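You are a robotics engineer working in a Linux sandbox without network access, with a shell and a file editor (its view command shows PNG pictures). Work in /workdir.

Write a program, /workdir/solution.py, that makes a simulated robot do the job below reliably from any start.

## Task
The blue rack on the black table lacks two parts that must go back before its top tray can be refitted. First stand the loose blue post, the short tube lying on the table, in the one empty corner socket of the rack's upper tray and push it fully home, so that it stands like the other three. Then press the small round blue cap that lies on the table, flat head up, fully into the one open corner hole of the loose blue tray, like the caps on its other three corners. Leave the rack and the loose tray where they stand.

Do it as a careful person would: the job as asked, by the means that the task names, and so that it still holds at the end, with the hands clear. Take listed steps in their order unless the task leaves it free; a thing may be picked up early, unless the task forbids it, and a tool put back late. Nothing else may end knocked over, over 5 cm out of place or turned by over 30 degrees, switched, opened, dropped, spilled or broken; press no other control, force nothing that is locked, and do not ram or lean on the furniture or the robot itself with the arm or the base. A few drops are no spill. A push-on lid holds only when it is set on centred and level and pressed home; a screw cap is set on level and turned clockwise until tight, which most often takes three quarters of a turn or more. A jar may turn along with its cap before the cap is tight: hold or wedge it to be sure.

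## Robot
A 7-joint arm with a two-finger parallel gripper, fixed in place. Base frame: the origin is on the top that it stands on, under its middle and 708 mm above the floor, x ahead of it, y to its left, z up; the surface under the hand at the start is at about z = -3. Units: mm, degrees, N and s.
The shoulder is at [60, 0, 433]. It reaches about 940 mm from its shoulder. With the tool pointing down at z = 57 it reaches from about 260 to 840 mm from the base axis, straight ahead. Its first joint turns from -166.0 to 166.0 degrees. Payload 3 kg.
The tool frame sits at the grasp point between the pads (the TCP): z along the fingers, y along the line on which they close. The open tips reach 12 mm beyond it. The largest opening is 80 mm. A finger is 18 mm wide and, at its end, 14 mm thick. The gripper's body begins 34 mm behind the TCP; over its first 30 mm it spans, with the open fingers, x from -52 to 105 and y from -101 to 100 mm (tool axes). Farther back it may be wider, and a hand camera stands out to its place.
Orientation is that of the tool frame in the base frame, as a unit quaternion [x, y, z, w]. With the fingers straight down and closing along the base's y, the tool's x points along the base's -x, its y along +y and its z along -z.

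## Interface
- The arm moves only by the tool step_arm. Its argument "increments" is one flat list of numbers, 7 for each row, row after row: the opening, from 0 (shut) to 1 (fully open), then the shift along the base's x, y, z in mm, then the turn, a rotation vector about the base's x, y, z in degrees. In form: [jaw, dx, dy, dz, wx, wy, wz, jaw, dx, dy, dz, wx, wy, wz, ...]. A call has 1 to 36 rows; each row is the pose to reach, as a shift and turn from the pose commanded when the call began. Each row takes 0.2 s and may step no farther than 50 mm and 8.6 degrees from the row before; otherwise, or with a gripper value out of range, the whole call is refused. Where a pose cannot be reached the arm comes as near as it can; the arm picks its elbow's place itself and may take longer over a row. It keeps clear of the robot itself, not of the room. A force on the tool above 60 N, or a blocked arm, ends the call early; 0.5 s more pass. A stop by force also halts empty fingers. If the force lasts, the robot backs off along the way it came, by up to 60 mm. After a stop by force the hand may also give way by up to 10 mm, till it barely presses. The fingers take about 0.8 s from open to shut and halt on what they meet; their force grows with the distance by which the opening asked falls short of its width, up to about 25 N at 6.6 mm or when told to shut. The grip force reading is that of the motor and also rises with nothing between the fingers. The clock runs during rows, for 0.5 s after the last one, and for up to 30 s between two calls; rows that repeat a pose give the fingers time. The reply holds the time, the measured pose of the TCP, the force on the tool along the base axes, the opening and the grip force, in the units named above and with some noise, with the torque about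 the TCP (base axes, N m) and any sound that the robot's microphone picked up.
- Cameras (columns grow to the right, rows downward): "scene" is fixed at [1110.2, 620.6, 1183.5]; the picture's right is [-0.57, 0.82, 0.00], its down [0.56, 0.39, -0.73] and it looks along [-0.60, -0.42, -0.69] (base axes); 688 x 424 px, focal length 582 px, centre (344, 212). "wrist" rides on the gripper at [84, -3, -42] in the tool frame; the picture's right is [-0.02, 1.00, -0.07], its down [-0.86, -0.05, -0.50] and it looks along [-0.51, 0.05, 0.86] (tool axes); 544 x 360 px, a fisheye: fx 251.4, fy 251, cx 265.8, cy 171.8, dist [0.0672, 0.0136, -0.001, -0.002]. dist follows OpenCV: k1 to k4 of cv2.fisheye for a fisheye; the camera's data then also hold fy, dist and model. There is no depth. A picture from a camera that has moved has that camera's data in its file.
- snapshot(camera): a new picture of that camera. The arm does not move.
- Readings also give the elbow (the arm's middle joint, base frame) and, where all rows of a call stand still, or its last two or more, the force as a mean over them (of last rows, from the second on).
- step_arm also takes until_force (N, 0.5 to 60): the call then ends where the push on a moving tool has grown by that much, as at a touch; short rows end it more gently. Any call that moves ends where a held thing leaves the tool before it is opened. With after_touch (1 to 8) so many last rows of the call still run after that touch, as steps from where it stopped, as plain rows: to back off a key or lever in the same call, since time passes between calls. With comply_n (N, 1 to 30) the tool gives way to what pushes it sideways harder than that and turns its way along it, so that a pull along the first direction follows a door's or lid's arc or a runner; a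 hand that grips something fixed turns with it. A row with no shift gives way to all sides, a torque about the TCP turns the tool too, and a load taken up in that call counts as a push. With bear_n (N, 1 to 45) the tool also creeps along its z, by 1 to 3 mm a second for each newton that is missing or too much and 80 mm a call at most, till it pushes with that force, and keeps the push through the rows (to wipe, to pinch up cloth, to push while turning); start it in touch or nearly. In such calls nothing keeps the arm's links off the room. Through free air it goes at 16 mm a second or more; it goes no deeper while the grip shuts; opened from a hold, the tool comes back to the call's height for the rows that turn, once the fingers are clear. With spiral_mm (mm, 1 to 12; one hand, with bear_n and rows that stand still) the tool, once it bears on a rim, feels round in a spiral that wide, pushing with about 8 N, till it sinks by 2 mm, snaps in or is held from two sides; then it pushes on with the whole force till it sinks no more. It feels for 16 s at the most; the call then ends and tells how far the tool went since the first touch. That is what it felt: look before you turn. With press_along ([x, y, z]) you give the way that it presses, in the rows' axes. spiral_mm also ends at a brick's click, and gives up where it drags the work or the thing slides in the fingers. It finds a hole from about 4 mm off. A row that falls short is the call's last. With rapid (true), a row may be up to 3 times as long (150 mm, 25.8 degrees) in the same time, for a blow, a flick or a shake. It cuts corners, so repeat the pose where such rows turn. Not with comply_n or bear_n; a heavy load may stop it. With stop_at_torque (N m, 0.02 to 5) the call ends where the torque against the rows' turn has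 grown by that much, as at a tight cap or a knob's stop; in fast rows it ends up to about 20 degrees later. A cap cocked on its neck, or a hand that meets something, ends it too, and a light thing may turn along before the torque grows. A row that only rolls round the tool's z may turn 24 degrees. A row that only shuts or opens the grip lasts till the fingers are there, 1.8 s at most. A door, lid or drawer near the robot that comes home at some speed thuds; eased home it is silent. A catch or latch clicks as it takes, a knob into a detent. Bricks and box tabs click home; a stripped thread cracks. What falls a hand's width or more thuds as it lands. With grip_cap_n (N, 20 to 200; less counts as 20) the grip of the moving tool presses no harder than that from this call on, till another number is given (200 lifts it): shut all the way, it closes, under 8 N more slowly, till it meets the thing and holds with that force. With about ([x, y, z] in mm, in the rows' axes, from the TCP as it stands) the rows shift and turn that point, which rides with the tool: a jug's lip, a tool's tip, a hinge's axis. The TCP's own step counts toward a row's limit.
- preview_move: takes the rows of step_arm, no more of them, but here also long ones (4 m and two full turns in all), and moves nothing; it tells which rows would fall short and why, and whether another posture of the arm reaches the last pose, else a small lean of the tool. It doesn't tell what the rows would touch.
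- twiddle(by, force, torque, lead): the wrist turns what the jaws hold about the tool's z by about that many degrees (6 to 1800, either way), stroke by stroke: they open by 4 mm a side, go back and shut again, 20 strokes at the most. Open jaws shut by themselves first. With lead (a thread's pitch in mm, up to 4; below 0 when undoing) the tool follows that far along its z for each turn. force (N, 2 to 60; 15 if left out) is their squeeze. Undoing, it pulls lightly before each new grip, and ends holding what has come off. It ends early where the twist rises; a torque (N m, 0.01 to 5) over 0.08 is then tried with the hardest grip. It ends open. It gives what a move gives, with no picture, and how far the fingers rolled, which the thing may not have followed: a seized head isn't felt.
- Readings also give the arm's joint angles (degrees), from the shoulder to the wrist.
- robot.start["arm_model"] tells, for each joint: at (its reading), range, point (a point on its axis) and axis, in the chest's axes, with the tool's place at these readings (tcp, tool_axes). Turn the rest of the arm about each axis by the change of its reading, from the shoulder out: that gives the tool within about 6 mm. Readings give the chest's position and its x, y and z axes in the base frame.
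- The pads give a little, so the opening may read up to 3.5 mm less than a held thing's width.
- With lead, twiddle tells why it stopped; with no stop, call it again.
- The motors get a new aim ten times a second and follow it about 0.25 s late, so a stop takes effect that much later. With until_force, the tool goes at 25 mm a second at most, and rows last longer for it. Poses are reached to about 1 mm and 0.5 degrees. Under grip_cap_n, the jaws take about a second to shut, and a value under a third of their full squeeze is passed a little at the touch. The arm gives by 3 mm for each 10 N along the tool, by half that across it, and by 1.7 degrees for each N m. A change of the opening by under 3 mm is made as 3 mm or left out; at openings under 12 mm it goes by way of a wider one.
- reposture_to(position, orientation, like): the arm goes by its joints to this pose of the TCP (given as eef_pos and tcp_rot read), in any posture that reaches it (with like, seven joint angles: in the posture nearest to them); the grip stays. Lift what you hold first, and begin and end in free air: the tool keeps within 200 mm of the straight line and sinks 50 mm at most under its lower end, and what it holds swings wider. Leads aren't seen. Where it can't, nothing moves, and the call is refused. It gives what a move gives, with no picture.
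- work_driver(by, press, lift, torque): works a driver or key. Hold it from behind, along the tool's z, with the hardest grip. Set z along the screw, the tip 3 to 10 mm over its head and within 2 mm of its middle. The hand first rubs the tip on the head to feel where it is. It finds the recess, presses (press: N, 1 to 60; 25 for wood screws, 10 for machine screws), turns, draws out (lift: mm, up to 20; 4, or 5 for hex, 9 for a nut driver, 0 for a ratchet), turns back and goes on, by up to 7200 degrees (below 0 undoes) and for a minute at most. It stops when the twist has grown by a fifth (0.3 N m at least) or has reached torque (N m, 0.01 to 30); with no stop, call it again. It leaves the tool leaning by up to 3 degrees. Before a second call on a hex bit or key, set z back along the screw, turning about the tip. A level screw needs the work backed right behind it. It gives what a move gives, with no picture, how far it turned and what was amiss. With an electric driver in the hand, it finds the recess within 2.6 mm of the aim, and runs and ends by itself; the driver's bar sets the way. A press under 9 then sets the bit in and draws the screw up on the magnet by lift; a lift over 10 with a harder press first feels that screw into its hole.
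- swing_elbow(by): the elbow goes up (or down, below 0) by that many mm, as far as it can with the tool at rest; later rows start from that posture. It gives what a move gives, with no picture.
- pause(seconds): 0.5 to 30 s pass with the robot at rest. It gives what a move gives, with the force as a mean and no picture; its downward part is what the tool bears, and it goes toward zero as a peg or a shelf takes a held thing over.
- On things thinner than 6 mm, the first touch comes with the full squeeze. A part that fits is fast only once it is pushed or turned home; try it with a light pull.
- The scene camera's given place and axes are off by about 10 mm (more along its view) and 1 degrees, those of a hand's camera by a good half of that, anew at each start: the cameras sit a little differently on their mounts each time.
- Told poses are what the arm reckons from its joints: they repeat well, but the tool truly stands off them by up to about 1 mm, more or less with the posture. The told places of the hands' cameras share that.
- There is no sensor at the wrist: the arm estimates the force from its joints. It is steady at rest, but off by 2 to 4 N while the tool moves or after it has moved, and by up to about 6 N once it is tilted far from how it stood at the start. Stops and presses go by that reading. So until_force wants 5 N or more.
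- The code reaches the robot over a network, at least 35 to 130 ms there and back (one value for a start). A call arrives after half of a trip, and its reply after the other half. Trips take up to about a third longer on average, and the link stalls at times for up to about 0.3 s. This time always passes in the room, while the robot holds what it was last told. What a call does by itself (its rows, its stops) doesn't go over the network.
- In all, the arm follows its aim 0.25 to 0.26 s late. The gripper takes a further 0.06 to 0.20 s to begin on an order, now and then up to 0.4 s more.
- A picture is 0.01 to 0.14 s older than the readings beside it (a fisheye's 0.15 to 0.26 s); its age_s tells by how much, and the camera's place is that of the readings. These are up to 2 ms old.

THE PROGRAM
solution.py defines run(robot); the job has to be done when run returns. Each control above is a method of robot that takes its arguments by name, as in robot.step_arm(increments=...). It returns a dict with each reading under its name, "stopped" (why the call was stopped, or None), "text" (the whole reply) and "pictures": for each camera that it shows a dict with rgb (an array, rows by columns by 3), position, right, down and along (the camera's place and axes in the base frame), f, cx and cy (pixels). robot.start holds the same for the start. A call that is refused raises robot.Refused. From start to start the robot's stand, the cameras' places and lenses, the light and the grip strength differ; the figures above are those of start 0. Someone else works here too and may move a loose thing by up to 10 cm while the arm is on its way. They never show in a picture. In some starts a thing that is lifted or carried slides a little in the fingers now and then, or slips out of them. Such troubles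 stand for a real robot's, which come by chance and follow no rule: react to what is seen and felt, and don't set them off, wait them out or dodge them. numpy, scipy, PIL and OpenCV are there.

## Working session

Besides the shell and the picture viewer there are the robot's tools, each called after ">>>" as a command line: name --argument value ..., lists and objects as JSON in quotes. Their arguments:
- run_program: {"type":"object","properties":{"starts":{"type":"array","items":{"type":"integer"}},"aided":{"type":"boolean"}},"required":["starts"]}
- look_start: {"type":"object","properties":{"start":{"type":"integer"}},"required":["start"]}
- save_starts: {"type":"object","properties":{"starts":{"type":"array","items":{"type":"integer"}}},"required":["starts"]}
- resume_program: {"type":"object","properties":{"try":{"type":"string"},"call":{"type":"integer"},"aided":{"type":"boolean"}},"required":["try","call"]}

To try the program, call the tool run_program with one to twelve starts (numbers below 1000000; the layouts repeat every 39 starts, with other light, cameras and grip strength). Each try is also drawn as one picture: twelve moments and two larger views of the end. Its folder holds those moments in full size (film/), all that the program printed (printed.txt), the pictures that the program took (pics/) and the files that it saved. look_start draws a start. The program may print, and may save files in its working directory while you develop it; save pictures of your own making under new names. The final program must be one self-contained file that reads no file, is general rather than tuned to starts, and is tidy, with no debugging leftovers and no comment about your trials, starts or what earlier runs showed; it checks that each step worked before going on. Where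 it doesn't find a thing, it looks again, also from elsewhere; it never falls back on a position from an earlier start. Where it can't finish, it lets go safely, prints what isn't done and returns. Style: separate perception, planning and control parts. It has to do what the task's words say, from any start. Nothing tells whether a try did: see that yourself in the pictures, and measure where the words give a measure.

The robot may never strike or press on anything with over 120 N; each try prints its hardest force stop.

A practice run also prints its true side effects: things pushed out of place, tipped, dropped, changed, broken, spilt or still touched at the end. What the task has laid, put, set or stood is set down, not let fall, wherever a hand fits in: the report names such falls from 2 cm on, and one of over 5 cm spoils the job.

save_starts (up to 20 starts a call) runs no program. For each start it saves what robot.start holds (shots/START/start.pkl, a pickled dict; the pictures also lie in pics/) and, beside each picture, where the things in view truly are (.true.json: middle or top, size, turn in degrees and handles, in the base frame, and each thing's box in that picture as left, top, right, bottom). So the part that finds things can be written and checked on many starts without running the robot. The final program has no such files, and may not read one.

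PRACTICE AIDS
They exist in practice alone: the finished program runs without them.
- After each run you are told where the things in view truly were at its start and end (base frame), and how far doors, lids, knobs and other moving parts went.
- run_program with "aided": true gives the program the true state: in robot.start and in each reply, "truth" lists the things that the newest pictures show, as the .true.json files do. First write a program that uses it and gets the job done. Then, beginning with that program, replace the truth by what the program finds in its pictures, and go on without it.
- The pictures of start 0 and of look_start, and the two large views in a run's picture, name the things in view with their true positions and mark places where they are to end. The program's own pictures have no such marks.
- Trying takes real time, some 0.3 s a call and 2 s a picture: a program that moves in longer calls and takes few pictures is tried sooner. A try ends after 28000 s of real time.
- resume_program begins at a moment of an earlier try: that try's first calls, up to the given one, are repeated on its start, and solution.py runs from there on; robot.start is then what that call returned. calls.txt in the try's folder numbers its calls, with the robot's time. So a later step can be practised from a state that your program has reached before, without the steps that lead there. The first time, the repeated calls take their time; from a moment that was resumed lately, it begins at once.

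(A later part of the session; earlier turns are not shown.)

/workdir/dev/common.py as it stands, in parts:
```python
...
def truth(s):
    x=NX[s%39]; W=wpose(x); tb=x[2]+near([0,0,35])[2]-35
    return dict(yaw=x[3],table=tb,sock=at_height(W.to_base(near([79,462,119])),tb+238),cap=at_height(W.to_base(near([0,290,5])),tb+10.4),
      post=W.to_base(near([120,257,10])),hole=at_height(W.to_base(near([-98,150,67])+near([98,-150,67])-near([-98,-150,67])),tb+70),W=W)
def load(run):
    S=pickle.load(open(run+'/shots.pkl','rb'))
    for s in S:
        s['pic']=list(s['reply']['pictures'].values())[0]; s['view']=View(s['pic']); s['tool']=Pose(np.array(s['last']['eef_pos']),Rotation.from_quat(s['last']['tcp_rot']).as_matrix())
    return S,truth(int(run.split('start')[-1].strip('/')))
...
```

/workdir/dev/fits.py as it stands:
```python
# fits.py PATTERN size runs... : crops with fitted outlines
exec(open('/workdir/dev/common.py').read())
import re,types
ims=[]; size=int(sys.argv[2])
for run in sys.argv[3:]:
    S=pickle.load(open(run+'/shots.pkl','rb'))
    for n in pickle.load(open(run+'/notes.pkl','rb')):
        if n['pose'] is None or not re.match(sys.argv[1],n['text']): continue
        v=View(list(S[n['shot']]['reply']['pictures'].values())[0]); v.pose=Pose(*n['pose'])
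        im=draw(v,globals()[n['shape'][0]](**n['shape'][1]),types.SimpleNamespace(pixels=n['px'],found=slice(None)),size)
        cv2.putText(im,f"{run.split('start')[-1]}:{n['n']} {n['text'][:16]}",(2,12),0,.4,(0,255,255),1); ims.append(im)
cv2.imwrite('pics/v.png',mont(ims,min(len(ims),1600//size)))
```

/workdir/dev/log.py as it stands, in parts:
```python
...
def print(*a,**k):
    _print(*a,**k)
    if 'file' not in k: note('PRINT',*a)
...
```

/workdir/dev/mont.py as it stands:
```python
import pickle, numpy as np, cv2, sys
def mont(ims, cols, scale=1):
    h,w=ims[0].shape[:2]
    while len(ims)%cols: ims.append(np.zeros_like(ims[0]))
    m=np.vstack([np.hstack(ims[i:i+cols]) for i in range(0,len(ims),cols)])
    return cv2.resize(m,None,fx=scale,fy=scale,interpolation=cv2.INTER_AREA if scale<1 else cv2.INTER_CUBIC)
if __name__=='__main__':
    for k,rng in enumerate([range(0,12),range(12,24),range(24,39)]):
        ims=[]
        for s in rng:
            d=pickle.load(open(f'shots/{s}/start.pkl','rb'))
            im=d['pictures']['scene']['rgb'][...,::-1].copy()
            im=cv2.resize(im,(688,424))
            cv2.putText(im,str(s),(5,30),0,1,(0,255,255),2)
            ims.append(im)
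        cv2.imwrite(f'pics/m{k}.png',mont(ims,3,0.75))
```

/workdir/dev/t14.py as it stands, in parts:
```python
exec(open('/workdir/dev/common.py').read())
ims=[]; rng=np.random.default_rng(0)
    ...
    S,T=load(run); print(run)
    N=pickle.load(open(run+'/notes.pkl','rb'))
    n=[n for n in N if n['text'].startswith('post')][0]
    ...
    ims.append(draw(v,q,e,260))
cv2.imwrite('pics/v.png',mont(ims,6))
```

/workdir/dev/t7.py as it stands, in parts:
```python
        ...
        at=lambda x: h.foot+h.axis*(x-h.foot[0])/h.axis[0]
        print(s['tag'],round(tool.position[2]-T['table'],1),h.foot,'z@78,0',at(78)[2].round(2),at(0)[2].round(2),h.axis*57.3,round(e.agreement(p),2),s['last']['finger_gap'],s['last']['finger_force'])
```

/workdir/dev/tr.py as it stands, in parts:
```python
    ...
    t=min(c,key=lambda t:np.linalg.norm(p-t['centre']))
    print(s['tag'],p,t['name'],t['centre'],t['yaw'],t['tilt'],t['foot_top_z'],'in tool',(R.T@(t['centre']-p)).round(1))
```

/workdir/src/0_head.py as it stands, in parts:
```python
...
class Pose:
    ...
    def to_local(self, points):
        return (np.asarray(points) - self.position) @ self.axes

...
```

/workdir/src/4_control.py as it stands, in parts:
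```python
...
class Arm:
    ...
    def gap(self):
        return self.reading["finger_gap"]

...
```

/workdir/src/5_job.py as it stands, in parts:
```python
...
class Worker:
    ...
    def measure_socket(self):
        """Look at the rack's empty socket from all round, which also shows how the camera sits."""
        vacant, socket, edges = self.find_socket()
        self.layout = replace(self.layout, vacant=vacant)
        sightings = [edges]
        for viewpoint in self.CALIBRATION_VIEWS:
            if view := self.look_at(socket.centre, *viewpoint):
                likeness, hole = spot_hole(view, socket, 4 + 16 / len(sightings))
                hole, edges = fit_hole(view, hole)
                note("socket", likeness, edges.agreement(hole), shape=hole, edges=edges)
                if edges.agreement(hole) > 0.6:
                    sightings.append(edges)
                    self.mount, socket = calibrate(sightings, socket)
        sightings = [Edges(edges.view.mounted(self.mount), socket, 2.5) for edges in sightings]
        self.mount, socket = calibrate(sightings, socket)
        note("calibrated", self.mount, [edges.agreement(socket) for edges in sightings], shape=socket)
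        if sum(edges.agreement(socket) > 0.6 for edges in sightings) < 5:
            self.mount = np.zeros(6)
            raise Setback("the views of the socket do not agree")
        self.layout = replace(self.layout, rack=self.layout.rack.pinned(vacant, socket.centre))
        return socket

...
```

>>> run_program --starts '[7,9,10,11,12,13,14,15,16,17]' --aided true

```text
start 7: the program ran to its end; ended at 157 s after 96 calls; force stops 0; side effects: none; picture: runs/017_start7/film.png
truly, at the start (base frame, mm): blue middle tray middle [513.0, -278.0, 199.0], turned -150.0 degrees; blue top tray middle [296.0, 310.0, 31.0], turned -141.0 degrees; blue post middle [354.0, -197.0, 283.0], turned -150.0 degrees; blue post middle [524.0, -99.0, 115.0], turned -150.0 degrees; long black post middle [286.0, -282.0, 485.0], turned -137.0 degrees; blue post middle [354.0, -197.0, 115.0], turned -150.0 degrees; short black post middle [286.0, -282.0, 168.0], turned -137.0 degrees; blue post middle [673.0, -359.0, 283.0], turned -150.0 degrees; blue post middle [364.0, 34.0, 6.0], turned -141.0 degrees; blue corner cap middle [478.0, 84.0, 2.0], turned -141.0 degrees; black middle tray middle [330.0, -443.0, 309.0], turned -137.0 degrees; blue post middle [503.0, -457.0, 283.0], turned -150.0 degrees; blue corner cap middle [466.0, 255.0, 64.0], turned -141.0 degrees
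truly, at the end (base frame, mm): blue middle tray middle [514.0, -278.0, 199.0], turned -150.0 degrees; blue top tray middle [296.0, 311.0, 31.0], turned -141.0 degrees; blue corner cap middle [314.0, 133.0, 63.0], turned 147.0 degrees; blue corner cap middle [466.0, 256.0, 64.0], turned -141.0 degrees; blue corner cap middle [125.0, 366.0, 64.0], turned -141.0 degrees; blue post middle [525.0, -99.0, 115.0], turned -150.0 degrees; blue post middle [354.0, -196.0, 115.0], turned -150.0 degrees; blue post middle [525.0, -99.0, 283.0], turned 30.0 degrees; blue corner cap middle [277.0, 489.0, 64.0], turned -141.0 degrees; blue post middle [355.0, -196.0, 283.0], turned -150.0 degrees; rubber mallet middle [-10.0, 503.0, 25.0], turned -47.0 degrees; short black post middle [286.0, -282.0, 168.0], turned -137.0 degrees; lid middle [-79.0, 301.0, 55.0], turned -150.0 degrees; parts box middle [-79.0, 301.0, 26.0], turned -150.0 degrees
The post and the cap are home.

start 9: the program ran to its end; ended at 142 s after 92 calls; force stops 0; side effects: none; picture: runs/017_start9/film.png
truly, at the start (base frame, mm): blue middle tray middle [426.0, -245.0, 198.0], turned -151.0 degrees; blue top tray middle [212.0, 344.0, 30.0], turned -141.0 degrees; blue corner cap middle [382.0, 288.0, 62.0], turned -141.0 degrees
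truly, at the end (base frame, mm): blue middle tray middle [427.0, -245.0, 198.0], turned -151.0 degrees; blue top tray middle [212.0, 345.0, 30.0], turned -142.0 degrees; blue corner cap middle [228.0, 166.0, 62.0], turned 147.0 degrees; blue corner cap middle [382.0, 288.0, 62.0], turned -142.0 degrees; blue corner cap middle [42.0, 402.0, 62.0], turned -142.0 degrees; blue post middle [439.0, -66.0, 114.0], turned -151.0 degrees; blue post middle [268.0, -162.0, 114.0], turned -151.0 degrees; blue post middle [439.0, -66.0, 282.0], turned 20.0 degrees; blue corner cap middle [196.0, 523.0, 62.0], turned -142.0 degrees; blue post middle [268.0, -162.0, 282.0], turned -151.0 degrees; rubber mallet middle [-104.0, 517.0, 23.0], turned -33.0 degrees; short black post middle [199.0, -248.0, 167.0], turned -138.0 degrees
The post and the cap are home.

start 10: the program ran to its end; ended at 221 s after 138 calls; force stops 0; side effects: none; picture: runs/017_start10/film.png
truly, at the start (base frame, mm): blue middle tray middle [193.0, -440.0, 201.0], turned 169.0 degrees; blue top tray middle [417.0, 145.0, 33.0], turned 178.0 degrees; blue corner cap middle [521.0, 291.0, 65.0], turned 178.0 degrees; blue corner cap middle [325.0, 299.0, 65.0], turned 178.0 degrees; blue corner cap middle [509.0, -9.0, 65.0], turned 178.0 degrees
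truly, at the end (base frame, mm): blue middle tray middle [194.0, -441.0, 201.0], turned 168.0 degrees; blue top tray middle [417.0, 144.0, 33.0], turned 178.0 degrees; blue corner cap middle [313.0, -2.0, 65.0], turned -11.0 degrees; blue corner cap middle [509.0, -10.0, 65.0], turned 178.0 degrees; blue corner cap middle [325.0, 298.0, 65.0], turned 178.0 degrees; blue post middle [320.0, -314.0, 117.0], turned 168.0 degrees; blue post middle [129.0, -274.0, 117.0], turned 168.0 degrees; blue post middle [321.0, -314.0, 285.0], turned -11.0 degrees; blue corner cap middle [521.0, 290.0, 65.0], turned 178.0 degrees; blue post middle [129.0, -274.0, 285.0], turned 168.0 degrees; short black post middle [20.0, -294.0, 170.0], turned -179.0 degrees; rubber mallet middle [322.0, 484.0, 25.0], turned -79.0 degrees; lid middle [141.0, 375.0, 55.0], turned 132.0 degrees; parts box middle [141.0, 375.0, 27.0], turned 132.0 degrees
The post and the cap are home.

start 11: the program ran to its end; ended at 200 s after 133 calls; force stops 0; side effects: none; picture: runs/017_start11/film.png
truly, at the start (base frame, mm): blue middle tray middle [513.0, -304.0, 196.0], turned -148.0 degrees; blue top tray middle [273.0, 275.0, 28.0], turned -139.0 degrees; long black post middle [286.0, -317.0, 482.0], turned -135.0 degrees; blue post middle [350.0, -229.0, 280.0], turned -148.0 degrees; long black post middle [176.0, -425.0, 482.0], turned -135.0 degrees; black middle tray middle [335.0, -477.0, 306.0], turned -135.0 degrees; short black post middle [286.0, -317.0, 165.0], turned -135.0 degrees; black top tray middle [335.0, -477.0, 658.0], turned -135.0 degrees; blue post middle [350.0, -229.0, 112.0], turned -148.0 degrees; short black post middle [176.0, -425.0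, 165.0], turned -135.0 degrees; long black post middle [494.0, -528.0, 482.0], turned -135.0 degrees; blue post middle [509.0, -484.0, 280.0], turned -148.0 degrees; long black post middle [384.0, -636.0, 482.0], turned -135.0 degrees
truly, at the end (base frame, mm): blue middle tray middle [513.0, -304.0, 196.0], turned -148.0 degrees; blue top tray middle [273.0, 275.0, 28.0], turned -139.0 degrees; blue corner cap middle [297.0, 97.0, 60.0], turned 103.0 degrees; blue corner cap middle [445.0, 226.0, 60.0], turned -139.0 degrees; blue post middle [517.0, -125.0, 112.0], turned -148.0 degrees; blue post middle [351.0, -229.0, 112.0], turned -148.0 degrees; blue post middle [517.0, -125.0, 280.0], turned 34.0 degrees; blue corner cap middle [248.0, 452.0, 60.0], turned -139.0 degrees; blue post middle [351.0, -229.0, 280.0], turned -148.0 degrees; rubber mallet middle [-33.0, 455.0, 22.0], turned -37.0 degrees; short black post middle [286.0, -317.0, 165.0], turned -135.0 degrees; lid middle [-96.0, 253.0, 49.0], turned -148.0 degrees; parts box middle [-96.0, 253.0, 22.0], turned -148.0 degrees
The post and the cap are home.

start 12: the program ran to its end; ended at 154 s after 96 calls; force stops 0; side effects: none; picture: runs/017_start12/film.png
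truly, at the start (base frame, mm): blue middle tray middle [530.0, -92.0, 194.0], turned -141.0 degrees; blue top tray middle [219.0, 451.0, 26.0], turned -132.0 degrees; blue corner cap middle [172.0, 624.0, 58.0], turned -132.0 degrees; blue corner cap middle [396.0, 425.0, 58.0], turned -132.0 degrees; blue corner cap middle [42.0, 478.0, 58.0], turned -132.0 degrees; rubber mallet middle [-62.0, 624.0, 19.0], turned 5.0 degrees
truly, at the end (base frame, mm): blue middle tray middle [531.0, -92.0, 194.0], turned -141.0 degrees; blue top tray middle [219.0, 451.0, 26.0], turned -132.0 degrees; blue corner cap middle [265.0, 278.0, 58.0], turned -169.0 degrees; blue corner cap middle [396.0, 425.0, 58.0], turned -132.0 degrees; blue corner cap middle [41.0, 478.0, 58.0], turned -132.0 degrees; blue post middle [512.0, 86.0, 110.0], turned -141.0 degrees; blue post middle [512.0, 86.0, 277.0], turned -51.0 degrees; blue corner cap middle [172.0, 624.0, 58.0], turned -132.0 degrees; blue post middle [360.0, -38.0, 278.0], turned -141.0 degrees; short black post middle [307.0, -134.0, 163.0], turned -128.0 degrees; lid middle [-134.0, 394.0, 49.0], turned -106.0 degrees; parts box middle [-134.0, 394.0, 20.0], turned -106.0 degrees; rubber mallet middle [-62.0, 624.0, 19.0], turned 5.0 degrees
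The post and the cap are home.

start 13: the program ran to its end; ended at 164 s after 113 calls; force stops 0; side effects: none; picture: runs/017_start13/film.png
truly, at the start (base frame, mm): blue middle tray middle [453.0, -185.0, 196.0], turned -142.0 degrees; blue top tray middle [158.0, 368.0, 28.0], turned -133.0 degrees; blue post middle [284.0, -126.0, 280.0], turned -142.0 degrees; long black post middle [228.0, -220.0, 482.0], turned -130.0 degrees; blue post middle [622.0, -244.0, 280.0], turned -142.0 degrees; blue post middle [439.0, -6.0, 112.0], turned -142.0 degrees; blue post middle [466.0, -363.0, 280.0], turned -142.0 degrees; blue post middle [284.0, -126.0, 112.0], turned -142.0 degrees; long black post middle [456.0, -409.0, 482.0], turned -130.0 degrees; black middle tray middle [293.0, -373.0, 306.0], turned -130.0 degrees; short black post middle [228.0, -220.0, 165.0], turned -130.0 degrees; black top tray middle [293.0, -373.0, 658.0], turned -130.0 degrees; long black post middle [130.0, -338.0, 482.0], turned -130.0 degrees; blue bottom tray middle [453.0, -185.0, 28.0], turned -142.0 degrees; blue post middle [622.0, -244.0, 112.0], turned -142.0 degrees; short black post middle [456.0, -409.0, 165.0], turned -130.0 degrees
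truly, at the end (base frame, mm): blue middle tray middle [454.0, -184.0, 196.0], turned -143.0 degrees; blue top tray middle [158.0, 369.0, 28.0], turned -133.0 degrees; blue corner cap middle [200.0, 195.0, 60.0], turned 132.0 degrees; blue corner cap middle [334.0, 337.0, 60.0], turned -133.0 degrees; blue corner cap middle [-19.0, 401.0, 60.0], turned -133.0 degrees; blue post middle [441.0, -6.0, 112.0], turned -143.0 degrees; blue post middle [285.0, -124.0, 112.0], turned -143.0 degrees; blue post middle [441.0, -6.0, 280.0], turned 14.0 degrees; blue corner cap middle [116.0, 543.0, 60.0], turned -133.0 degrees; blue post middle [285.0, -124.0, 280.0], turned -143.0 degrees; rubber mallet middle [-177.0, 498.0, 22.0], turned -25.0 degrees; short black post middle [228.0, -220.0, 165.0], turned -130.0 degrees; lid middle [-205.0, 316.0, 49.0], turned -132.0 degrees; parts box middle [-205.0, 316.0, 22.0], turned -132.0 degrees
The post and the cap are home.

start 14: the program ran to its end; ended at 200 s after 122 calls; force stops 0; side effects: blue cap3 tipped; picture: runs/017_start14/film.png
truly, at the start (base frame, mm): blue middle tray middle [560.0, -132.0, 200.0], turned -142.0 degrees; blue top tray middle [264.0, 421.0, 32.0], turned -133.0 degrees; long black post middle [336.0, -167.0, 486.0], turned -130.0 degrees; blue post middle [391.0, -73.0, 284.0], turned -142.0 degrees; black middle tray middle [401.0, -321.0, 310.0], turned -130.0 degrees; short black post middle [336.0, -167.0, 169.0], turned -130.0 degrees; long black post middle [238.0, -286.0, 486.0], turned -130.0 degrees; blue post middle [391.0, -73.0, 116.0], turned -142.0 degrees; blue post middle [574.0, -310.0, 284.0], turned -142.0 degrees; long black post middle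 [564.0, -356.0, 486.0], turned -130.0 degrees; blue post middle [546.0, 47.0, 116.0], turned -142.0 degrees; blue post middle [730.0, -191.0, 284.0], turned -142.0 degrees; short black post middle [238.0, -286.0, 169.0], turned -130.0 degrees; short black post middle [564.0, -356.0, 169.0], turned -130.0 degrees; blue bottom tray middle [560.0, -132.0, 32.0], turned -142.0 degrees; blue post middle [574.0, -310.0, 116.0], turned -142.0 degrees
truly, at the end (base frame, mm): blue middle tray middle [561.0, -131.0, 200.0], turned -143.0 degrees; blue top tray middle [264.0, 421.0, 32.0], turned -133.0 degrees; blue post middle [547.0, 47.0, 284.0], turned -40.0 degrees; blue post middle [392.0, -72.0, 284.0], turned -143.0 degrees; blue post middle [547.0, 47.0, 116.0], turned -143.0 degrees; long black post middle [336.0, -167.0, 486.0], turned -130.0 degrees; blue post middle [392.0, -72.0, 116.0], turned -142.0 degrees; short black post middle [336.0, -167.0, 169.0], turned -130.0 degrees; blue corner cap middle [336.0, 190.0, 2.0], turned -142.0 degrees; blue corner cap middle [441.0, 389.0, 64.0], turned -133.0 degrees
Setback in pressing the cap into the loose tray's open hole: the part slipped out of the fingers.
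Setback in pressing the cap into the loose tray's open hole: the part slipped out of the fingers.
Setback in pressing the cap into the loose tray's open hole: the tray's corner is not where it was seen.
Setback in pressing the cap into the loose tray's open hole: the part slipped out of the fingers.
Setback in pressing the cap into the loose tray's open hole: there is no room for the hand.
Not done: pressing the cap into the loose tray's open hole.

start 15: the program ran to its end; ended at 165 s after 102 calls; force stops 0; side effects: none; picture: runs/017_start15/film.png
truly, at the start (base frame, mm): blue middle tray middle [538.0, -125.0, 200.0], turned -143.0 degrees; blue top tray middle [248.0, 430.0, 32.0], turned -134.0 degrees; blue post middle [370.0, -65.0, 284.0], turned -143.0 degrees; long black post middle [313.0, -158.0, 486.0], turned -130.0 degrees; blue post middle [526.0, 54.0, 116.0], turned -143.0 degrees; blue post middle [370.0, -65.0, 116.0], turned -143.0 degrees; black corner cap middle [313.0, -158.0, 691.0], turned -130.0 degrees; short black post middle [313.0, -158.0, 169.0], turned -130.0 degrees; blue post middle [707.0, -186.0, 284.0], turned -143.0 degrees
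truly, at the end (base frame, mm): blue middle tray middle [538.0, -125.0, 200.0], turned -143.0 degrees; blue top tray middle [248.0, 430.0, 32.0], turned -134.0 degrees; blue corner cap middle [288.0, 256.0, 64.0], turned 158.0 degrees; blue corner cap middle [424.0, 397.0, 65.0], turned -134.0 degrees; blue corner cap middle [72.0, 464.0, 65.0], turned -134.0 degrees; blue post middle [527.0, 54.0, 116.0], turned -143.0 degrees; blue post middle [527.0, 54.0, 284.0], turned -53.0 degrees; blue corner cap middle [208.0, 605.0, 65.0], turned -134.0 degrees; blue post middle [370.0, -64.0, 284.0], turned -143.0 degrees; short black post middle [313.0, -158.0, 169.0], turned -130.0 degrees; rubber mallet middle [-46.0, 616.0, 24.0], turned -50.0 degrees; lid middle [-111.0, 374.0, 58.0], turned -134.0 degrees; parts box middle [-111.0, 374.0, 28.0], turned -134.0 degrees
The post and the cap are home.

start 16: the program ran to its end; ended at 161 s after 106 calls; force stops 0; side effects: none; picture: runs/017_start16/film.png
truly, at the start (base frame, mm): blue middle tray middle [209.0, -540.0, 198.0], turned 171.0 degrees; blue top tray middle [403.0, 56.0, 30.0], turned -180.0 degrees; blue post middle [134.0, -377.0, 282.0], turned 171.0 degrees; long black post middle [28.0, -402.0, 483.0], turned -176.0 degrees; blue post middle [328.0, -406.0, 114.0], turned 171.0 degrees; blue post middle [283.0, -703.0, 282.0], turned 171.0 degrees; short black post middle [28.0, -402.0, 166.0], turned -176.0 degrees; blue post middle [89.0, -673.0, 282.0], turned 171.0 degrees; black middle tray middle [-38.0, -555.0, 308.0], turned -176.0 degrees; long black post middle [49.0, -697.0, 483.0], turned -176.0 degrees; long black post middle [-126.0, -413.0, 483.0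], turned -176.0 degrees; black top tray middle [-38.0, -555.0, 660.0], turned -176.0 degrees; blue bottom tray middle [209.0, -540.0, 30.0], turned 171.0 degrees; short black post middle [49.0, -697.0, 166.0], turned -176.0 degrees
truly, at the end (base frame, mm): blue middle tray middle [209.0, -540.0, 198.0], turned 171.0 degrees; blue top tray middle [404.0, 56.0, 30.0], turned -179.0 degrees; blue corner cap middle [308.0, -95.0, 62.0], turned -4.0 degrees; blue corner cap middle [504.0, -93.0, 62.0], turned -179.0 degrees; blue corner cap middle [305.0, 205.0, 62.0], turned -179.0 degrees; blue post middle [328.0, -407.0, 114.0], turned 171.0 degrees; blue post middle [135.0, -377.0, 114.0], turned 171.0 degrees; blue post middle [329.0, -407.0, 281.0], turned -8.0 degrees; blue corner cap middle [501.0, 207.0, 62.0], turned -179.0 degrees; blue post middle [135.0, -377.0, 282.0], turned 171.0 degrees; short black post middle [28.0, -402.0, 166.0], turned -176.0 degrees; lid middle [112.0, 280.0, 53.0], turned 178.0 degrees; parts box middle [112.0, 280.0, 24.0], turned 178.0 degrees
The post and the cap are home.

start 17: the program ran to its end; ended at 166 s after 107 calls; force stops 0; side effects: none; picture: runs/017_start17/film.png
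truly, at the start (base frame, mm): blue middle tray middle [605.0, -190.0, 199.0], turned -144.0 degrees; blue top tray middle [329.0, 373.0, 31.0], turned -135.0 degrees; blue post middle [438.0, -125.0, 283.0], turned -144.0 degrees; long black post middle [379.0, -217.0, 485.0], turned -132.0 degrees; black middle tray middle [438.0, -373.0, 309.0], turned -132.0 degrees; blue post middle [612.0, -369.0, 283.0], turned -144.0 degrees; short black post middle [379.0, -217.0, 168.0], turned -132.0 degrees; blue post middle [438.0, -125.0, 115.0], turned -144.0 degrees; blue post middle [772.0, -255.0, 283.0], turned -144.0 degrees; long black post middle [600.0, -414.0, 485.0], turned -132.0 degrees; blue post middle [597.0, -11.0, 115.0], turned -144.0 degrees; long black post middle [277.0, -332.0, 485.0], turned -132.0 degrees; short black post middle [600.0, -414.0, 168.0], turned -132.0 degrees; blue bottom tray middle [605.0, -190.0, 31.0], turned -144.0 degrees; blue post middle [612.0, -369.0, 115.0], turned -144.0 degrees; short black post middle [277.0, -332.0, 168.0], turned -132.0 degrees
truly, at the end (base frame, mm): blue middle tray middle [605.0, -190.0, 199.0], turned -144.0 degrees; blue top tray middle [329.0, 373.0, 31.0], turned -135.0 degrees; blue corner cap middle [365.0, 198.0, 63.0], turned -174.0 degrees; blue corner cap middle [504.0, 336.0, 63.0], turned -135.0 degrees; blue corner cap middle [154.0, 411.0, 63.0], turned -135.0 degrees; blue post middle [597.0, -11.0, 115.0], turned -144.0 degrees; blue post middle [597.0, -11.0, 283.0], turned -47.0 degrees; blue corner cap middle [293.0, 549.0, 63.0], turned -135.0 degrees; blue post middle [438.0, -125.0, 283.0], turned -144.0 degrees; short black post middle [378.0, -218.0, 168.0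], turned -131.0 degrees; lid middle [-28.0, 325.0, 52.0], turned -144.0 degrees; parts box middle [-28.0, 325.0, 25.0], turned -144.0 degrees; rubber mallet middle [-14.0, 531.0, 23.0], turned -38.0 degrees
Setback in standing the post in the rack's empty socket: the arm fell short of a pose.
Setback in pressing the cap into the loose tray's open hole: the part slipped out of the fingers.
The post and the cap are home.
```

```bash
cd /workdir && cat > dev/sm.py <<'E'
# one-line summaries of runs
exec(open('/workdir/dev/common.py').read())
import re
for run in sys.argv[1:]:
    T=truth(int(run.split('start')[-1].strip('/'))); o=[]
    for n in pickle.load(open(run+'/notes.pkl','rb')):
        t=n['text']; w=t.split()
        err=lambda k:str((globals()[n['shape'][0]](**n['shape'][1]).centre-T[k]).round(1).tolist()).replace(' ','')
        if w[0]=='calibrated': o.append('sock'+err('sock'))
        if w[0]=='post' and np.linalg.norm(eval(err('post'))[:2])>1.5: o.append('post'+err('post'))
        if w[0]=='cap': o.append('cap'+err('cap'))
        if w[0]=='hole' and float(w[3])>.6: o.append('hole'+err('hole')+w[3])
        elif w[0]=='hole': o.append('d'+w[3])
        if w[0]=='peck': o.append('p'+t.split(']')[1].split()[0][:-1]+'*'*t.endswith('True'))
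        if w[0]=='pressed': o.append('PR'+w[1])
        if w[0]=='PRINT' and 'home.' not in t: o.append(f"<{n['n']} {t.split(': ')[-1][:30]}>")
    print(run.split('/')[1],*o)
E
python3 dev/sm.py runs/017*; sed -n '/# cap/,$p' runs/017_start14/log.txt | sed 's/the force on the tool changed by as much as was asked; t//; s/q \[[^]]*\]//' | cut -c1-170
```

```text
017_start10 sock[0.6,0.4,1.8] p2.6 p2.6 p2.6 p2.7 p16.4* PR-1.74 cap[2.0,-0.7,1.1] hole[-0.0,0.6,1.3]1.12 p0.0 p1.1 p0.4 p-0.4 p1.2 p0.0 p0.6 p0.1 p3.7 d0.18 PR-0.10 d0.25
017_start11 sock[-0.3,-0.5,-2.9] p12.0* PR2.31 cap[-1.2,-0.1,-0.0] hole[1.1,1.3,0.3]0.99 p0.2 p0.6 p0.0 p0.8 p0.6 p0.6 p0.5 p3.0 d0.14 PR-0.40 d0.26
017_start12 sock[0.5,0.6,-0.0] post[1.3,-0.8,6.1] p14.0* PR0.07 cap[1.4,0.3,0.2] hole[-0.2,0.3,0.4]1.36 p0.4 p3.5 d0.13 PR0.10 d0.40
017_start13 sock[0.6,-0.2,0.5] post[0.6,-2.4,4.0] p14.0* PR-0.01 cap[0.9,-0.3,1.0] d0.33 hole[0.0,0.3,0.8]1.08 p3.2 d0.09 PR-0.50 d0.13
017_start14 sock[-0.2,0.1,-0.0] p14.5* PR-0.51 cap[-0.8,0.7,0.3] <78 the part slipped out of the fi> cap[-135.9,-76.9,-0.0] <96 the part slipped out of the fi> cap[-143.6,-43.1,0.2] hole[1.4,-0.7,0.2]0.84 <115 the tray's corner is not where> <116 the part slipped out of the fi> <122 there is no room for the hand.> <122 pressing the cap into the loos>
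017_start15 sock[-0.0,0.5,-0.4] p0.0 p12.8* PR0.93 cap[0.4,0.6,0.8] hole[-0.7,0.6,0.6]1.38 p-0.2 p3.0 d0.10 PR0.10 d0.33
017_start16 sock[0.5,0.2,-2.2] p12.4* PR2.04 cap[-0.2,0.7,0.2] hole[1.5,-0.3,0.1]0.93 p3.2 d0.12 PR0.10 d0.22
017_start17 sock[-0.1,0.2,-0.4] p13.4* <52 the arm fell short of a pose.> PR0.51 cap[0.6,0.6,0.2] <72 the part slipped out of the fi> cap[5.4,4.7,0.9] hole[-0.4,0.6,0.5]1.37 p2.4 d0.03 PR-0.10 d0.09
017_start7 sock[-0.3,0.0,1.8] p15.1* PR-2.09 cap[1.2,-0.3,1.7] hole[0.2,0.6,1.9]1.23 p2.6 d0.06 PR-0.50 d0.08
017_start9 sock[0.3,-0.0,-0.6] p13.1* PR0.91 cap[0.6,-0.3,0.9] hole[0.0,1.0,0.6]1.29 p3.0 d0.07 PR-0.30 d0.41
   # cap 0.75 0.72 [474.75 222.71 7.7 ] r11.78
70 step_ 116.3 [474.5, 223.1, 41.2] F [-0.4, -1.4, -0.5] g 44.2  {'d': [-0.8, -0.7, -28.7]} 
71 step_ 118.2 [475.0, 223.2, 18.9] F [-0.6, 0.0, 0.3] g 44.2  {'until_force': 10, 'd': [-0.0, -0.0, -22.0]} 
72 step_ 121.5 [475.2, 222.7, 9.0] F [0.7, -0.9, 1.5] g 44.2  {'until_force': 6.0, 'd': [-0.0, -0.0, -22.0]} stopped in row 13: 
73 step_ 122.5 [473.9, 222.8, 12.9] F [1.1, -0.2, -2.1] g 44.2  {'d': [-0.5, 0.0, 4.5]} 
74 step_ 123.5 [475.0, 223.0, 14.1] F [0.2, -0.6, -2.3] g 44.2  {'d': [0.8, -0.1, 0.6]} 
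75 step_ 125.2 [474.9, 222.9, 14.0] F [0.2, -0.5, -2.2] g 21.4  {'d': [0.0, 0.0, 0.0]} 
76 step_ 126.4 [474.5, 222.5, 74.0] F [0.3, -1.9, -1.6] g 21.4  {'d': [0.0, 0.0, 60.0]} 
   # darkness [0.14 0.18 0.79 0.04] 
77 repos 129.7 [389.9, 233.6, 139.1] F [1.6, -0.1, -0.7] g 21.4  {'like': [-1, 20, 28, 151, -37, 14, -94]} 
78 repos 131.0 [356.1, 240.2, 131.0] F [-1.1, -0.8, -0.4] g 0.0  {'like': [1, 21, 29, 156, -65, 11, -128]} the held thing left the tool; the commanded pose is now the mea
   # PRINT Setback in pressing the cap into the loose tray's open hole: the part slipped out of the fingers. 
79 step_ 132.4 [357.0, 239.9, 132.1] F [-0.8, -0.3, -1.2] g 79.7  {'d': [0.0, 0.0, 0.0]} 
80 repos 135.1 [470.0, 165.3, 317.3] F [0.3, -0.1, -3.1] g 79.7  {'like': [-2, -2, 29, 137, -17, 59, -64]} 
81 repos 137.2 [431.5, 146.0, 412.8] F [2.5, -0.8, -2.0] g 79.7  {'like': [-5, -9, 27, 128, 1, 86, -8]} 
82 pause 138.3 [431.5, 146.0, 412.6] F [2.6, -0.8, -1.9] g 79.7  {} 
83 snap survey
   # shelves [0.75 0.88] 
   # find cap 0.68 [340.62 145.93 7.4 ] r11.70
84 step_ 139.9 [431.5, 146.0, 413.0] F [2.3, -0.8, -2.0] g 43.5  {'d': [0.0, 0.0, 0.0]} 
85 repos 142.5 [386.6, 146.0, 280.8] F [1.0, -0.1, 1.9] g 43.5  {'like': [13, -8, -1, 153, 37, 57, -23]} 
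86 repos 144.8 [340.7, 146.0, 69.7] F [0.6, -0.6, -1.4] g 43.5  {'like': [51, 31, -6, 149, 98, 3, -23]} 
87 pause 145.9 [340.6, 145.9, 69.6] F [0.6, -0.7, -1.4] g 43.5  {} 
88 snap pick
   # cap 0.96 0.72 [339.61 145.06 7.4 ] r11.96
89 step_ 147.3 [339.8, 145.3, 41.2] F [-1.1, -1.7, 0.5] g 43.5  {'d': [-1.0, -0.8, -28.6]} 
90 step_ 149.2 [339.8, 145.6, 19.1] F [0.1, -1.7, -0.4] g 43.5  {'until_force': 10, 'd': [-0.0, -0.0, -22.0]} 
91 step_ 152.1 [339.3, 144.9, 9.2] F [-0.9, -1.1, 0.0] g 43.8  {'until_force': 6.0, 'd': [-0.0, -0.0, -22.0]} stopped in row 12: 
92 step_ 153.1 [340.3, 144.8, 14.0] F [-0.8, -1.6, -2.4] g 43.5  {'d': [0.3, 0.2, 4.5]} 
93 step_ 154.1 [339.2, 145.6, 13.6] F [-0.9, -2.4, -2.1] g 43.5  {'d': [-0.7, 0.3, -0.3]} 
94 step_ 155.2 [339.2, 144.8, 13.8] F [-0.9, -1.4, -2.2] g 43.5  {'d': [0.4, -0.5, 0.1]} 
95 step_ 156.4 [339.2, 144.8, 13.7] F [-1.0, -1.5, -2.1] g 21.8  {'d': [0.0, 0.0, 0.0]} 
96 step_ 157.8 [340.1, 145.0, 73.8] F [-0.3, -1.8, -1.6] g 0.0  {'d': [0.0, 0.0, 60.0]} stopped in row 3: the held thing left the tool; the commanded pose is now t
   # PRINT Setback in pressing the cap into the loose tray's open hole: the part slipped out of the fingers. 
97 step_ 159.2 [340.2, 145.0, 73.7] F [-0.1, -2.0, -1.6] g 79.7  {'d': [0.0, 0.0, 0.0]} 
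98 repos 162.4 [430.3, 146.8, 413.7] F [1.5, 0.3, -1.2] g 79.7  {'like': [29, -8, -5, 128, -3, 86, -4]} 
99 pause 163.6 [430.6, 146.9, 413.0] F [1.2, 0.4, -0.7] g 79.7  {} 
100 snap survey
   # shelves [0.75 0.88] 
   # find cap 0.66 [333.99 177.99 7.6 ] r11.70
101 step_ 165.1 [430.6, 146.9, 413.0] F [1.1, 0.4, -0.8] g 43.8  {'d': [0.0, 0.0, 0.0]} 
102 repos 167.4 [471.1, 165.3, 317.1] F [-0.7, -2.3, -0.4] g 43.8  {'like': [27, -3, 5, 140, -36, 57, -12]} 
103 repos 169.5 [334.3, 178.2, 69.5] F [1.9, -1.8, 1.5] g 43.8  {'like': [14, 31, 3, 149, -92, 1, -11]} 
104 pause 170.6 [334.1, 178.1, 69.3] F [1.5, -1.7, 1.7] g 43.8  {} 
105 snap pick
   # cap 0.95 0.72 [331.97 178.87 7.6 ] r11.94
106 step_ 172.1 [331.7, 178.8, 41.2] F [1.3, -0.5, 1.2] g 43.8  {'d': [-2.1, 0.8, -28.1]} 
107 step_ 173.9 [331.8, 179.0, 19.9] F [-0.8, -1.3, 0.2] g 43.8  {'until_force': 10, 'd': [-0.0, -0.0, -22.0]} 
108 step_ 177.2 [332.1, 179.0, 9.2] F [-0.3, -0.5, 1.0] g 43.8  {'until_force': 6.0, 'd': [-0.0, -0.0, -22.0]} stopped in row 14: 
109 step_ 178.2 [332.0, 179.0, 13.2] F [0.5, -1.3, -1.7] g 43.8  {'d': [-0.1, -0.1, 4.5]} 
110 step_ 179.3 [332.1, 178.9, 14.1] F [0.8, -0.9, -0.6] g 21.8  {'d': [0.0, 0.0, 0.0]} 
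111 step_ 180.5 [332.0, 178.8, 74.0] F [0.9, 0.2, -1.9] g 21.8  {'d': [0.0, 0.0, 60.0]} 
   # darkness [0.10 0.21 0.83 0.06] 
112 repos 183.1 [332.7, 178.6, 114.2] F [-0.3, -0.5, -2.1] g 21.8  {'like': [1, 21, 16, 158, -71, 6, -33]} 
113 repos 186.1 [306.0, 245.3, 124.2] F [0.5, -3.0, -1.7] g 21.8  {'like': [-1, 22, 31, 156, -67, 12, -127]} 
114 pause 187.2 [306.0, 245.3, 124.1] F [0.6, -2.5, -1.8] g 21.8  {} 
115 snap inspect
   # hole 0.83 0.23 0.84 [307.8 245.85 67.2 ] r12.12
   # PRINT Setback in pressing the cap into the loose tray's open hole: the tray's corner is not where it was seen. 
116 repos 190.9 [330.3, 185.7, 123.1] F [-0.1, -1.2, -0.5] g 0.0  {'like': [-5, 19, 22, 159, -68, 8, -35]} the held thing left the tool; the commanded pose is now the mea
   # PRINT Setback in pressing the cap into the loose tray's open hole: the part slipped out of the fingers. 
117 step_ 192.5 [330.4, 185.6, 123.1] F [-0.1, -1.2, -0.7] g 80.0  {'d': [0.0, 0.0, 0.0]} 
118 repos 195.3 [471.2, 165.0, 317.9] F [0.6, -1.2, -2.1] g 80.0  {'like': [2, -1, 27, 137, -23, 59, -30]} 
119 repos 196.7 [431.6, 146.4, 413.1] F [1.5, 0.7, -1.2] g 80.0  {'like': [0, -9, 22, 128, 0, 86, -8]} 
120 pause 197.8 [431.7, 145.8, 413.1] F [1.7, 0.9, -1.7] g 80.0  {} 
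121 snap survey
   # shelves [0.76 0.88] 
   # find cap 0.64 [338.52 188.63 7.6 ] r11.70
122 step_ 199.4 [431.7, 145.8, 413.1] F [1.8, 0.8, -1.6] g 44.2  {'d': [0.0, 0.0, 0.0]} 
   # PRINT Setback in pressing the cap into the loose tray's open hole: there is no room for the hand. 
   # PRINT Not done: pressing the cap into the loose tray's open hole. 
```

```bash
cd /workdir && cat > dev/t15.py <<'E'
exec(open('/workdir/dev/common.py').read())
ims=[]
for run in sys.argv[1:]:
    S,T=load(run)
    for s in S:
        if s['tag']=='inspect' and 15<s['last']['finger_gap']<30:
            t=min([t for t in s['reply'].get('truth',[]) if 'cap' in t['name']],key=lambda t:np.linalg.norm(s['tool'].position-t['centre']),default=None)
            if t: print(run,s['n'],s['last']['finger_gap'],s['last']['finger_force'],s['tool'].to_local(t['centre']).round(1),t['tilt'],t['foot_top_z'])
            im=s['pic']['rgb'][250:360,195:355,::-1].astype(float); im=cv2.resize(np.clip(im*1.6,0,255).astype(np.uint8),None,fx=2,fy=2,interpolation=cv2.INTER_CUBIC); cv2.putText(im,run[5:],(2,12),0,.4,(0,255,255),1); ims.append(im)
cv2.imwrite('pics/v.png',mont(ims,5))
E
python3 dev/t15.py runs/016* runs/017*; sed -n '/^66 /,/^73 /p' runs/017_start17/log.txt | cut -c1-200;  sed -n '/^49 /,/^56 /p' runs/017_start17/log.txt | cut -c1-200
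```

```text
runs/016_start1 89 22.5 28.8 [ 0.1  0.6 10.1] 0 [109.0, 119.0]
runs/016_start2 76 21.8 57.0 [ 0.1 -0.  10.7] 0 [108.0, 119.0]
runs/016_start3 96 22.1 22.1 [ 0.6 -0.1 10.7] 0 [105.0, 115.0]
runs/016_start4 78 21.9 45.8 [ 0.8  0.5 10.8] 0 [106.0, 117.0]
runs/016_start5 82 21.7 63.1 [ 0.8  0.3 10.4] 1 [106.0, 117.0]
runs/016_start6 80 21.9 38.6 [ 1.   0.2 10.9] 0 [110.0, 121.0]
runs/016_start8 76 21.7 67.0 [1.6 0.5 9.7] 0 [107.0, 117.0]
runs/017_start10 94 22.0 50.8 [ 3.   0.8 12.5] 1 [108.0, 119.0]
runs/017_start11 88 21.9 26.9 [ 0.4  0.6 11. ] 0 [103.0, 114.0]
runs/017_start12 75 21.8 29.9 [ 1.9 -0.1 12.2] 0 [101.0, 112.0]
runs/017_start13 91 21.6 40.0 [ 0.  -0.1 12. ] 0 [104.0, 114.0]
runs/017_start13 96 21.6 40.1 [-0.  -0.3 14.9] 0 [101.0, 111.0]
runs/017_start14 115 21.8 42.0 [ 1.9  0.8 12.1] 0 [107.0, 118.0]
runs/017_start15 83 21.7 31.5 [ 0.4 -0.3 11.8] 0 [108.0, 118.0]
runs/017_start16 90 22.0 35.2 [-0.4 -0.2 12.3] 0 [105.0, 116.0]
runs/017_start17 91 21.3 62.0 [-0.2  1.  11.9] 0 [107.0, 117.0]
runs/017_start7 81 21.6 56.7 [ 1.  -0.4 11.9] 0 [107.0, 118.0]
runs/017_start9 77 20.9 56.5 [-0.3 -0.7 11.4] 0 [106.0, 116.0]
66 snap pick
   # cap 0.98 0.75 [533.69 167.21 6.6 ] r11.95
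67 step_ 107.8 [533.8, 167.3, 39.6] F [-0.2, 1.0, 0.0] g 43.9 q [-111, -57, 140, 122, 76, 34, -30] {'d': [2.5, 2.0, -28.5]} 
68 step_ 109.6 [533.6, 167.1, 17.9] F [-0.9, 1.3, 0.8] g 43.9 q [-113, -60, 142, 120, 78, 33, -31] {'until_force': 10, 'd': [-0.0, -0.0, -22.0]} 
69 step_ 112.5 [533.7, 167.3, 8.9] F [-0.5, 2.0, 1.7] g 43.9 q [-114, -61, 142, 119, 79, 33, -31] {'until_force': 6.0, 'd': [-0.0, -0.0, -22.0]} stopped in row 12: the force on the tool changed by as 
70 step_ 113.4 [533.6, 167.2, 13.2] F [-0.4, 0.8, -0.1] g 43.9 q [-113, -60, 142, 119, 79, 33, -31] {'d': [-0.0, -0.1, 4.5]} 
71 step_ 114.6 [533.7, 167.0, 13.2] F [-0.7, 0.1, 0.8] g 21.3 q [-113, -60, 142, 119, 79, 33, -32] {'d': [0.0, 0.0, 0.0]} 
72 step_ 115.6 [533.3, 166.8, 73.0] F [0.9, 1.6, 0.5] g 0.0 q [-108, -53, 135, 125, 74, 36, -28] {'d': [0.0, 0.0, 60.0]} stopped in row 3: the held thing left the tool; the commanded pose is now t
   # PRINT Setback in pressing the cap into the loose tray's open hole: the part slipped out of the fingers. 
73 step_ 117.0 [533.1, 166.8, 73.0] F [-0.6, -0.8, 0.7] g 79.8 q [-108, -53, 135, 125, 73, 36, -28] {'d': [0.0, 0.0, 0.0]} 
49 step_ 69.1 [599.2, -7.9, 300.9] F [-1.4, 1.3, 2.7] g 17.8 q [-7, 74, 44, 50, -69, 158, -202] {'d': [-0.8, -0.2, -11.6]} 
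50 step_ 74.9 [600.0, -8.5, 283.5] F [-0.5, 1.4, 5.7] g 17.8 q [-6, 76, 43, 48, -69, 157, -202] {'until_force': 18, 'd': [-0.0, -0.0, -26.0]} stopped in row 26: the force on the tool changed by as muc
   # peck [0. 0. 0.] 13.41 [-0.50 1.40 5.70] True 
51 step_ 76.0 [600.0, -8.4, 283.4] F [-0.4, 1.6, 3.8] g 43.8 q [-6, 76, 42, 48, -69, 157, -202] {'d': [0.0, 0.0, 0.0]} 
52 step_ 77.1 [611.8, 1.9, 283.0] F [0.1, 1.1, 3.2] g 43.8 q [-4, 85, 58, 37, -92, 164, -209] {'d': [56.6, 41.3, 0.0]} 
   # PRINT Setback in standing the post in the rack's empty socket: the arm fell short of a pose. 
53 step_ 78.3 [611.9, 1.7, 333.1] F [0.0, 1.6, 2.5] g 43.8 q [-7, 80, 58, 42, -89, 166, -209] {'d': [0.0, 0.0, 50.0]} 
54 step_ 79.4 [612.0, 2.1, 333.4] F [0.2, 1.5, 3.3] g 0.0 q [-7, 80, 58, 42, -89, 166, -209] {'d': [0.0, 0.0, 0.0]} 
55 repos 84.0 [597.0, -10.6, 397.1] F [-0.8, 1.7, 0.3] g 0.0 q [-87, 25, 92, 122, -28, 62, -161] {'like': [-87, 23, 92, 122, -27, 61, -162]} 
56 step_ 85.0 [597.3, -10.3, 374.5] F [-1.9, 0.9, 0.3] g 0.0 q [-84, 26, 88, 124, -30, 59, -160] {'d': [0.1, -0.1, -23.5]} 
```

View /workdir/pics/v.png

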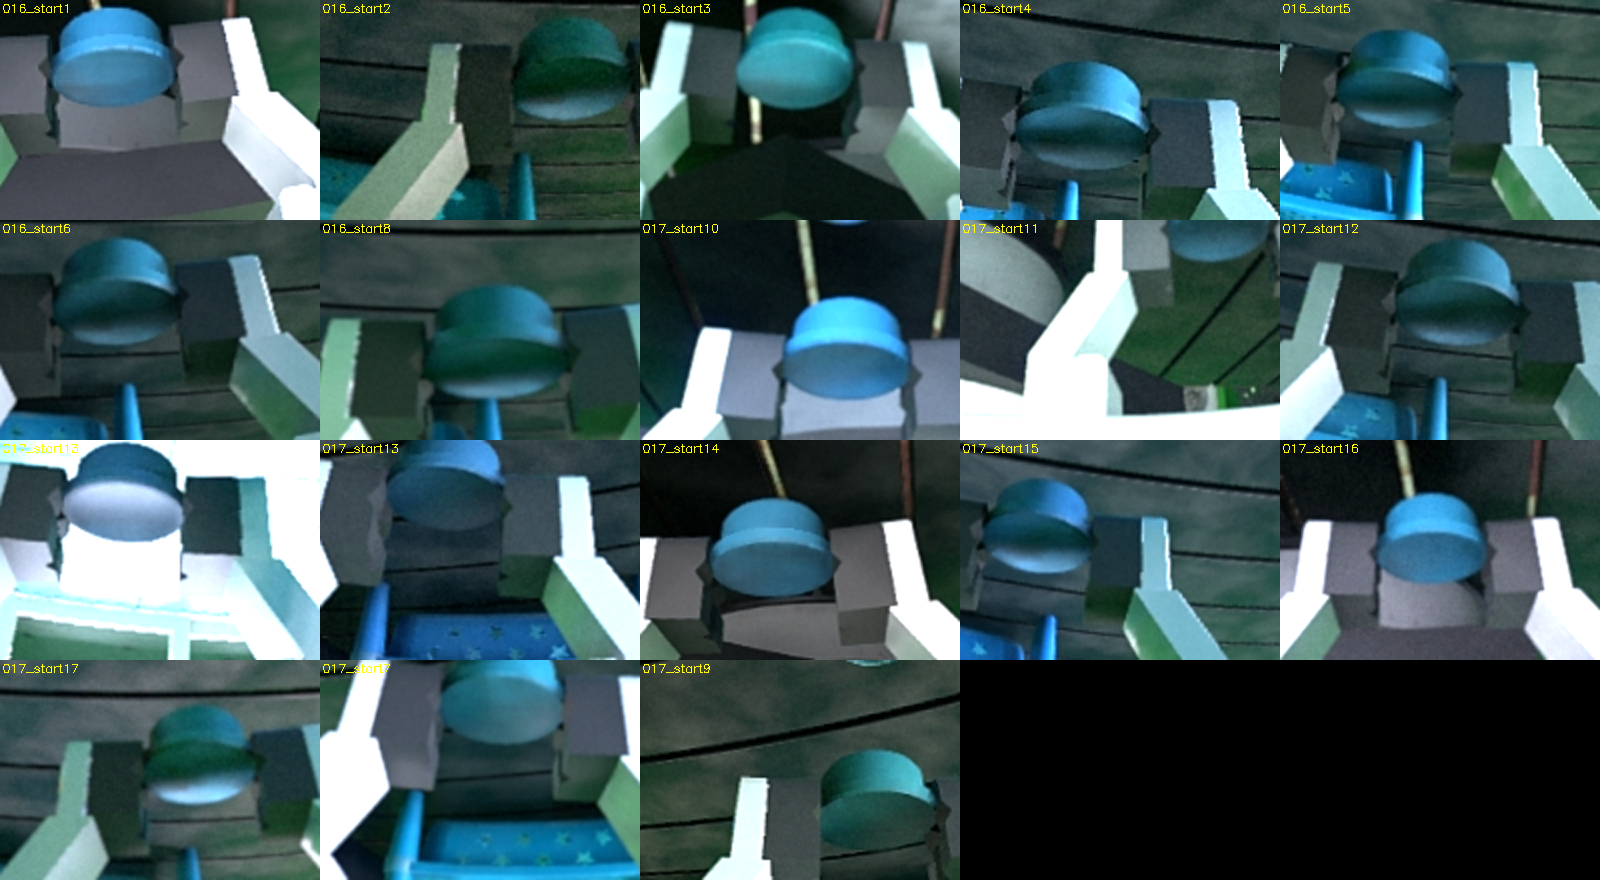

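```bash
cd /workdir && python3 dev/fits.py 'cap|hole' 160 runs/017*
```

```text
(no output)
```

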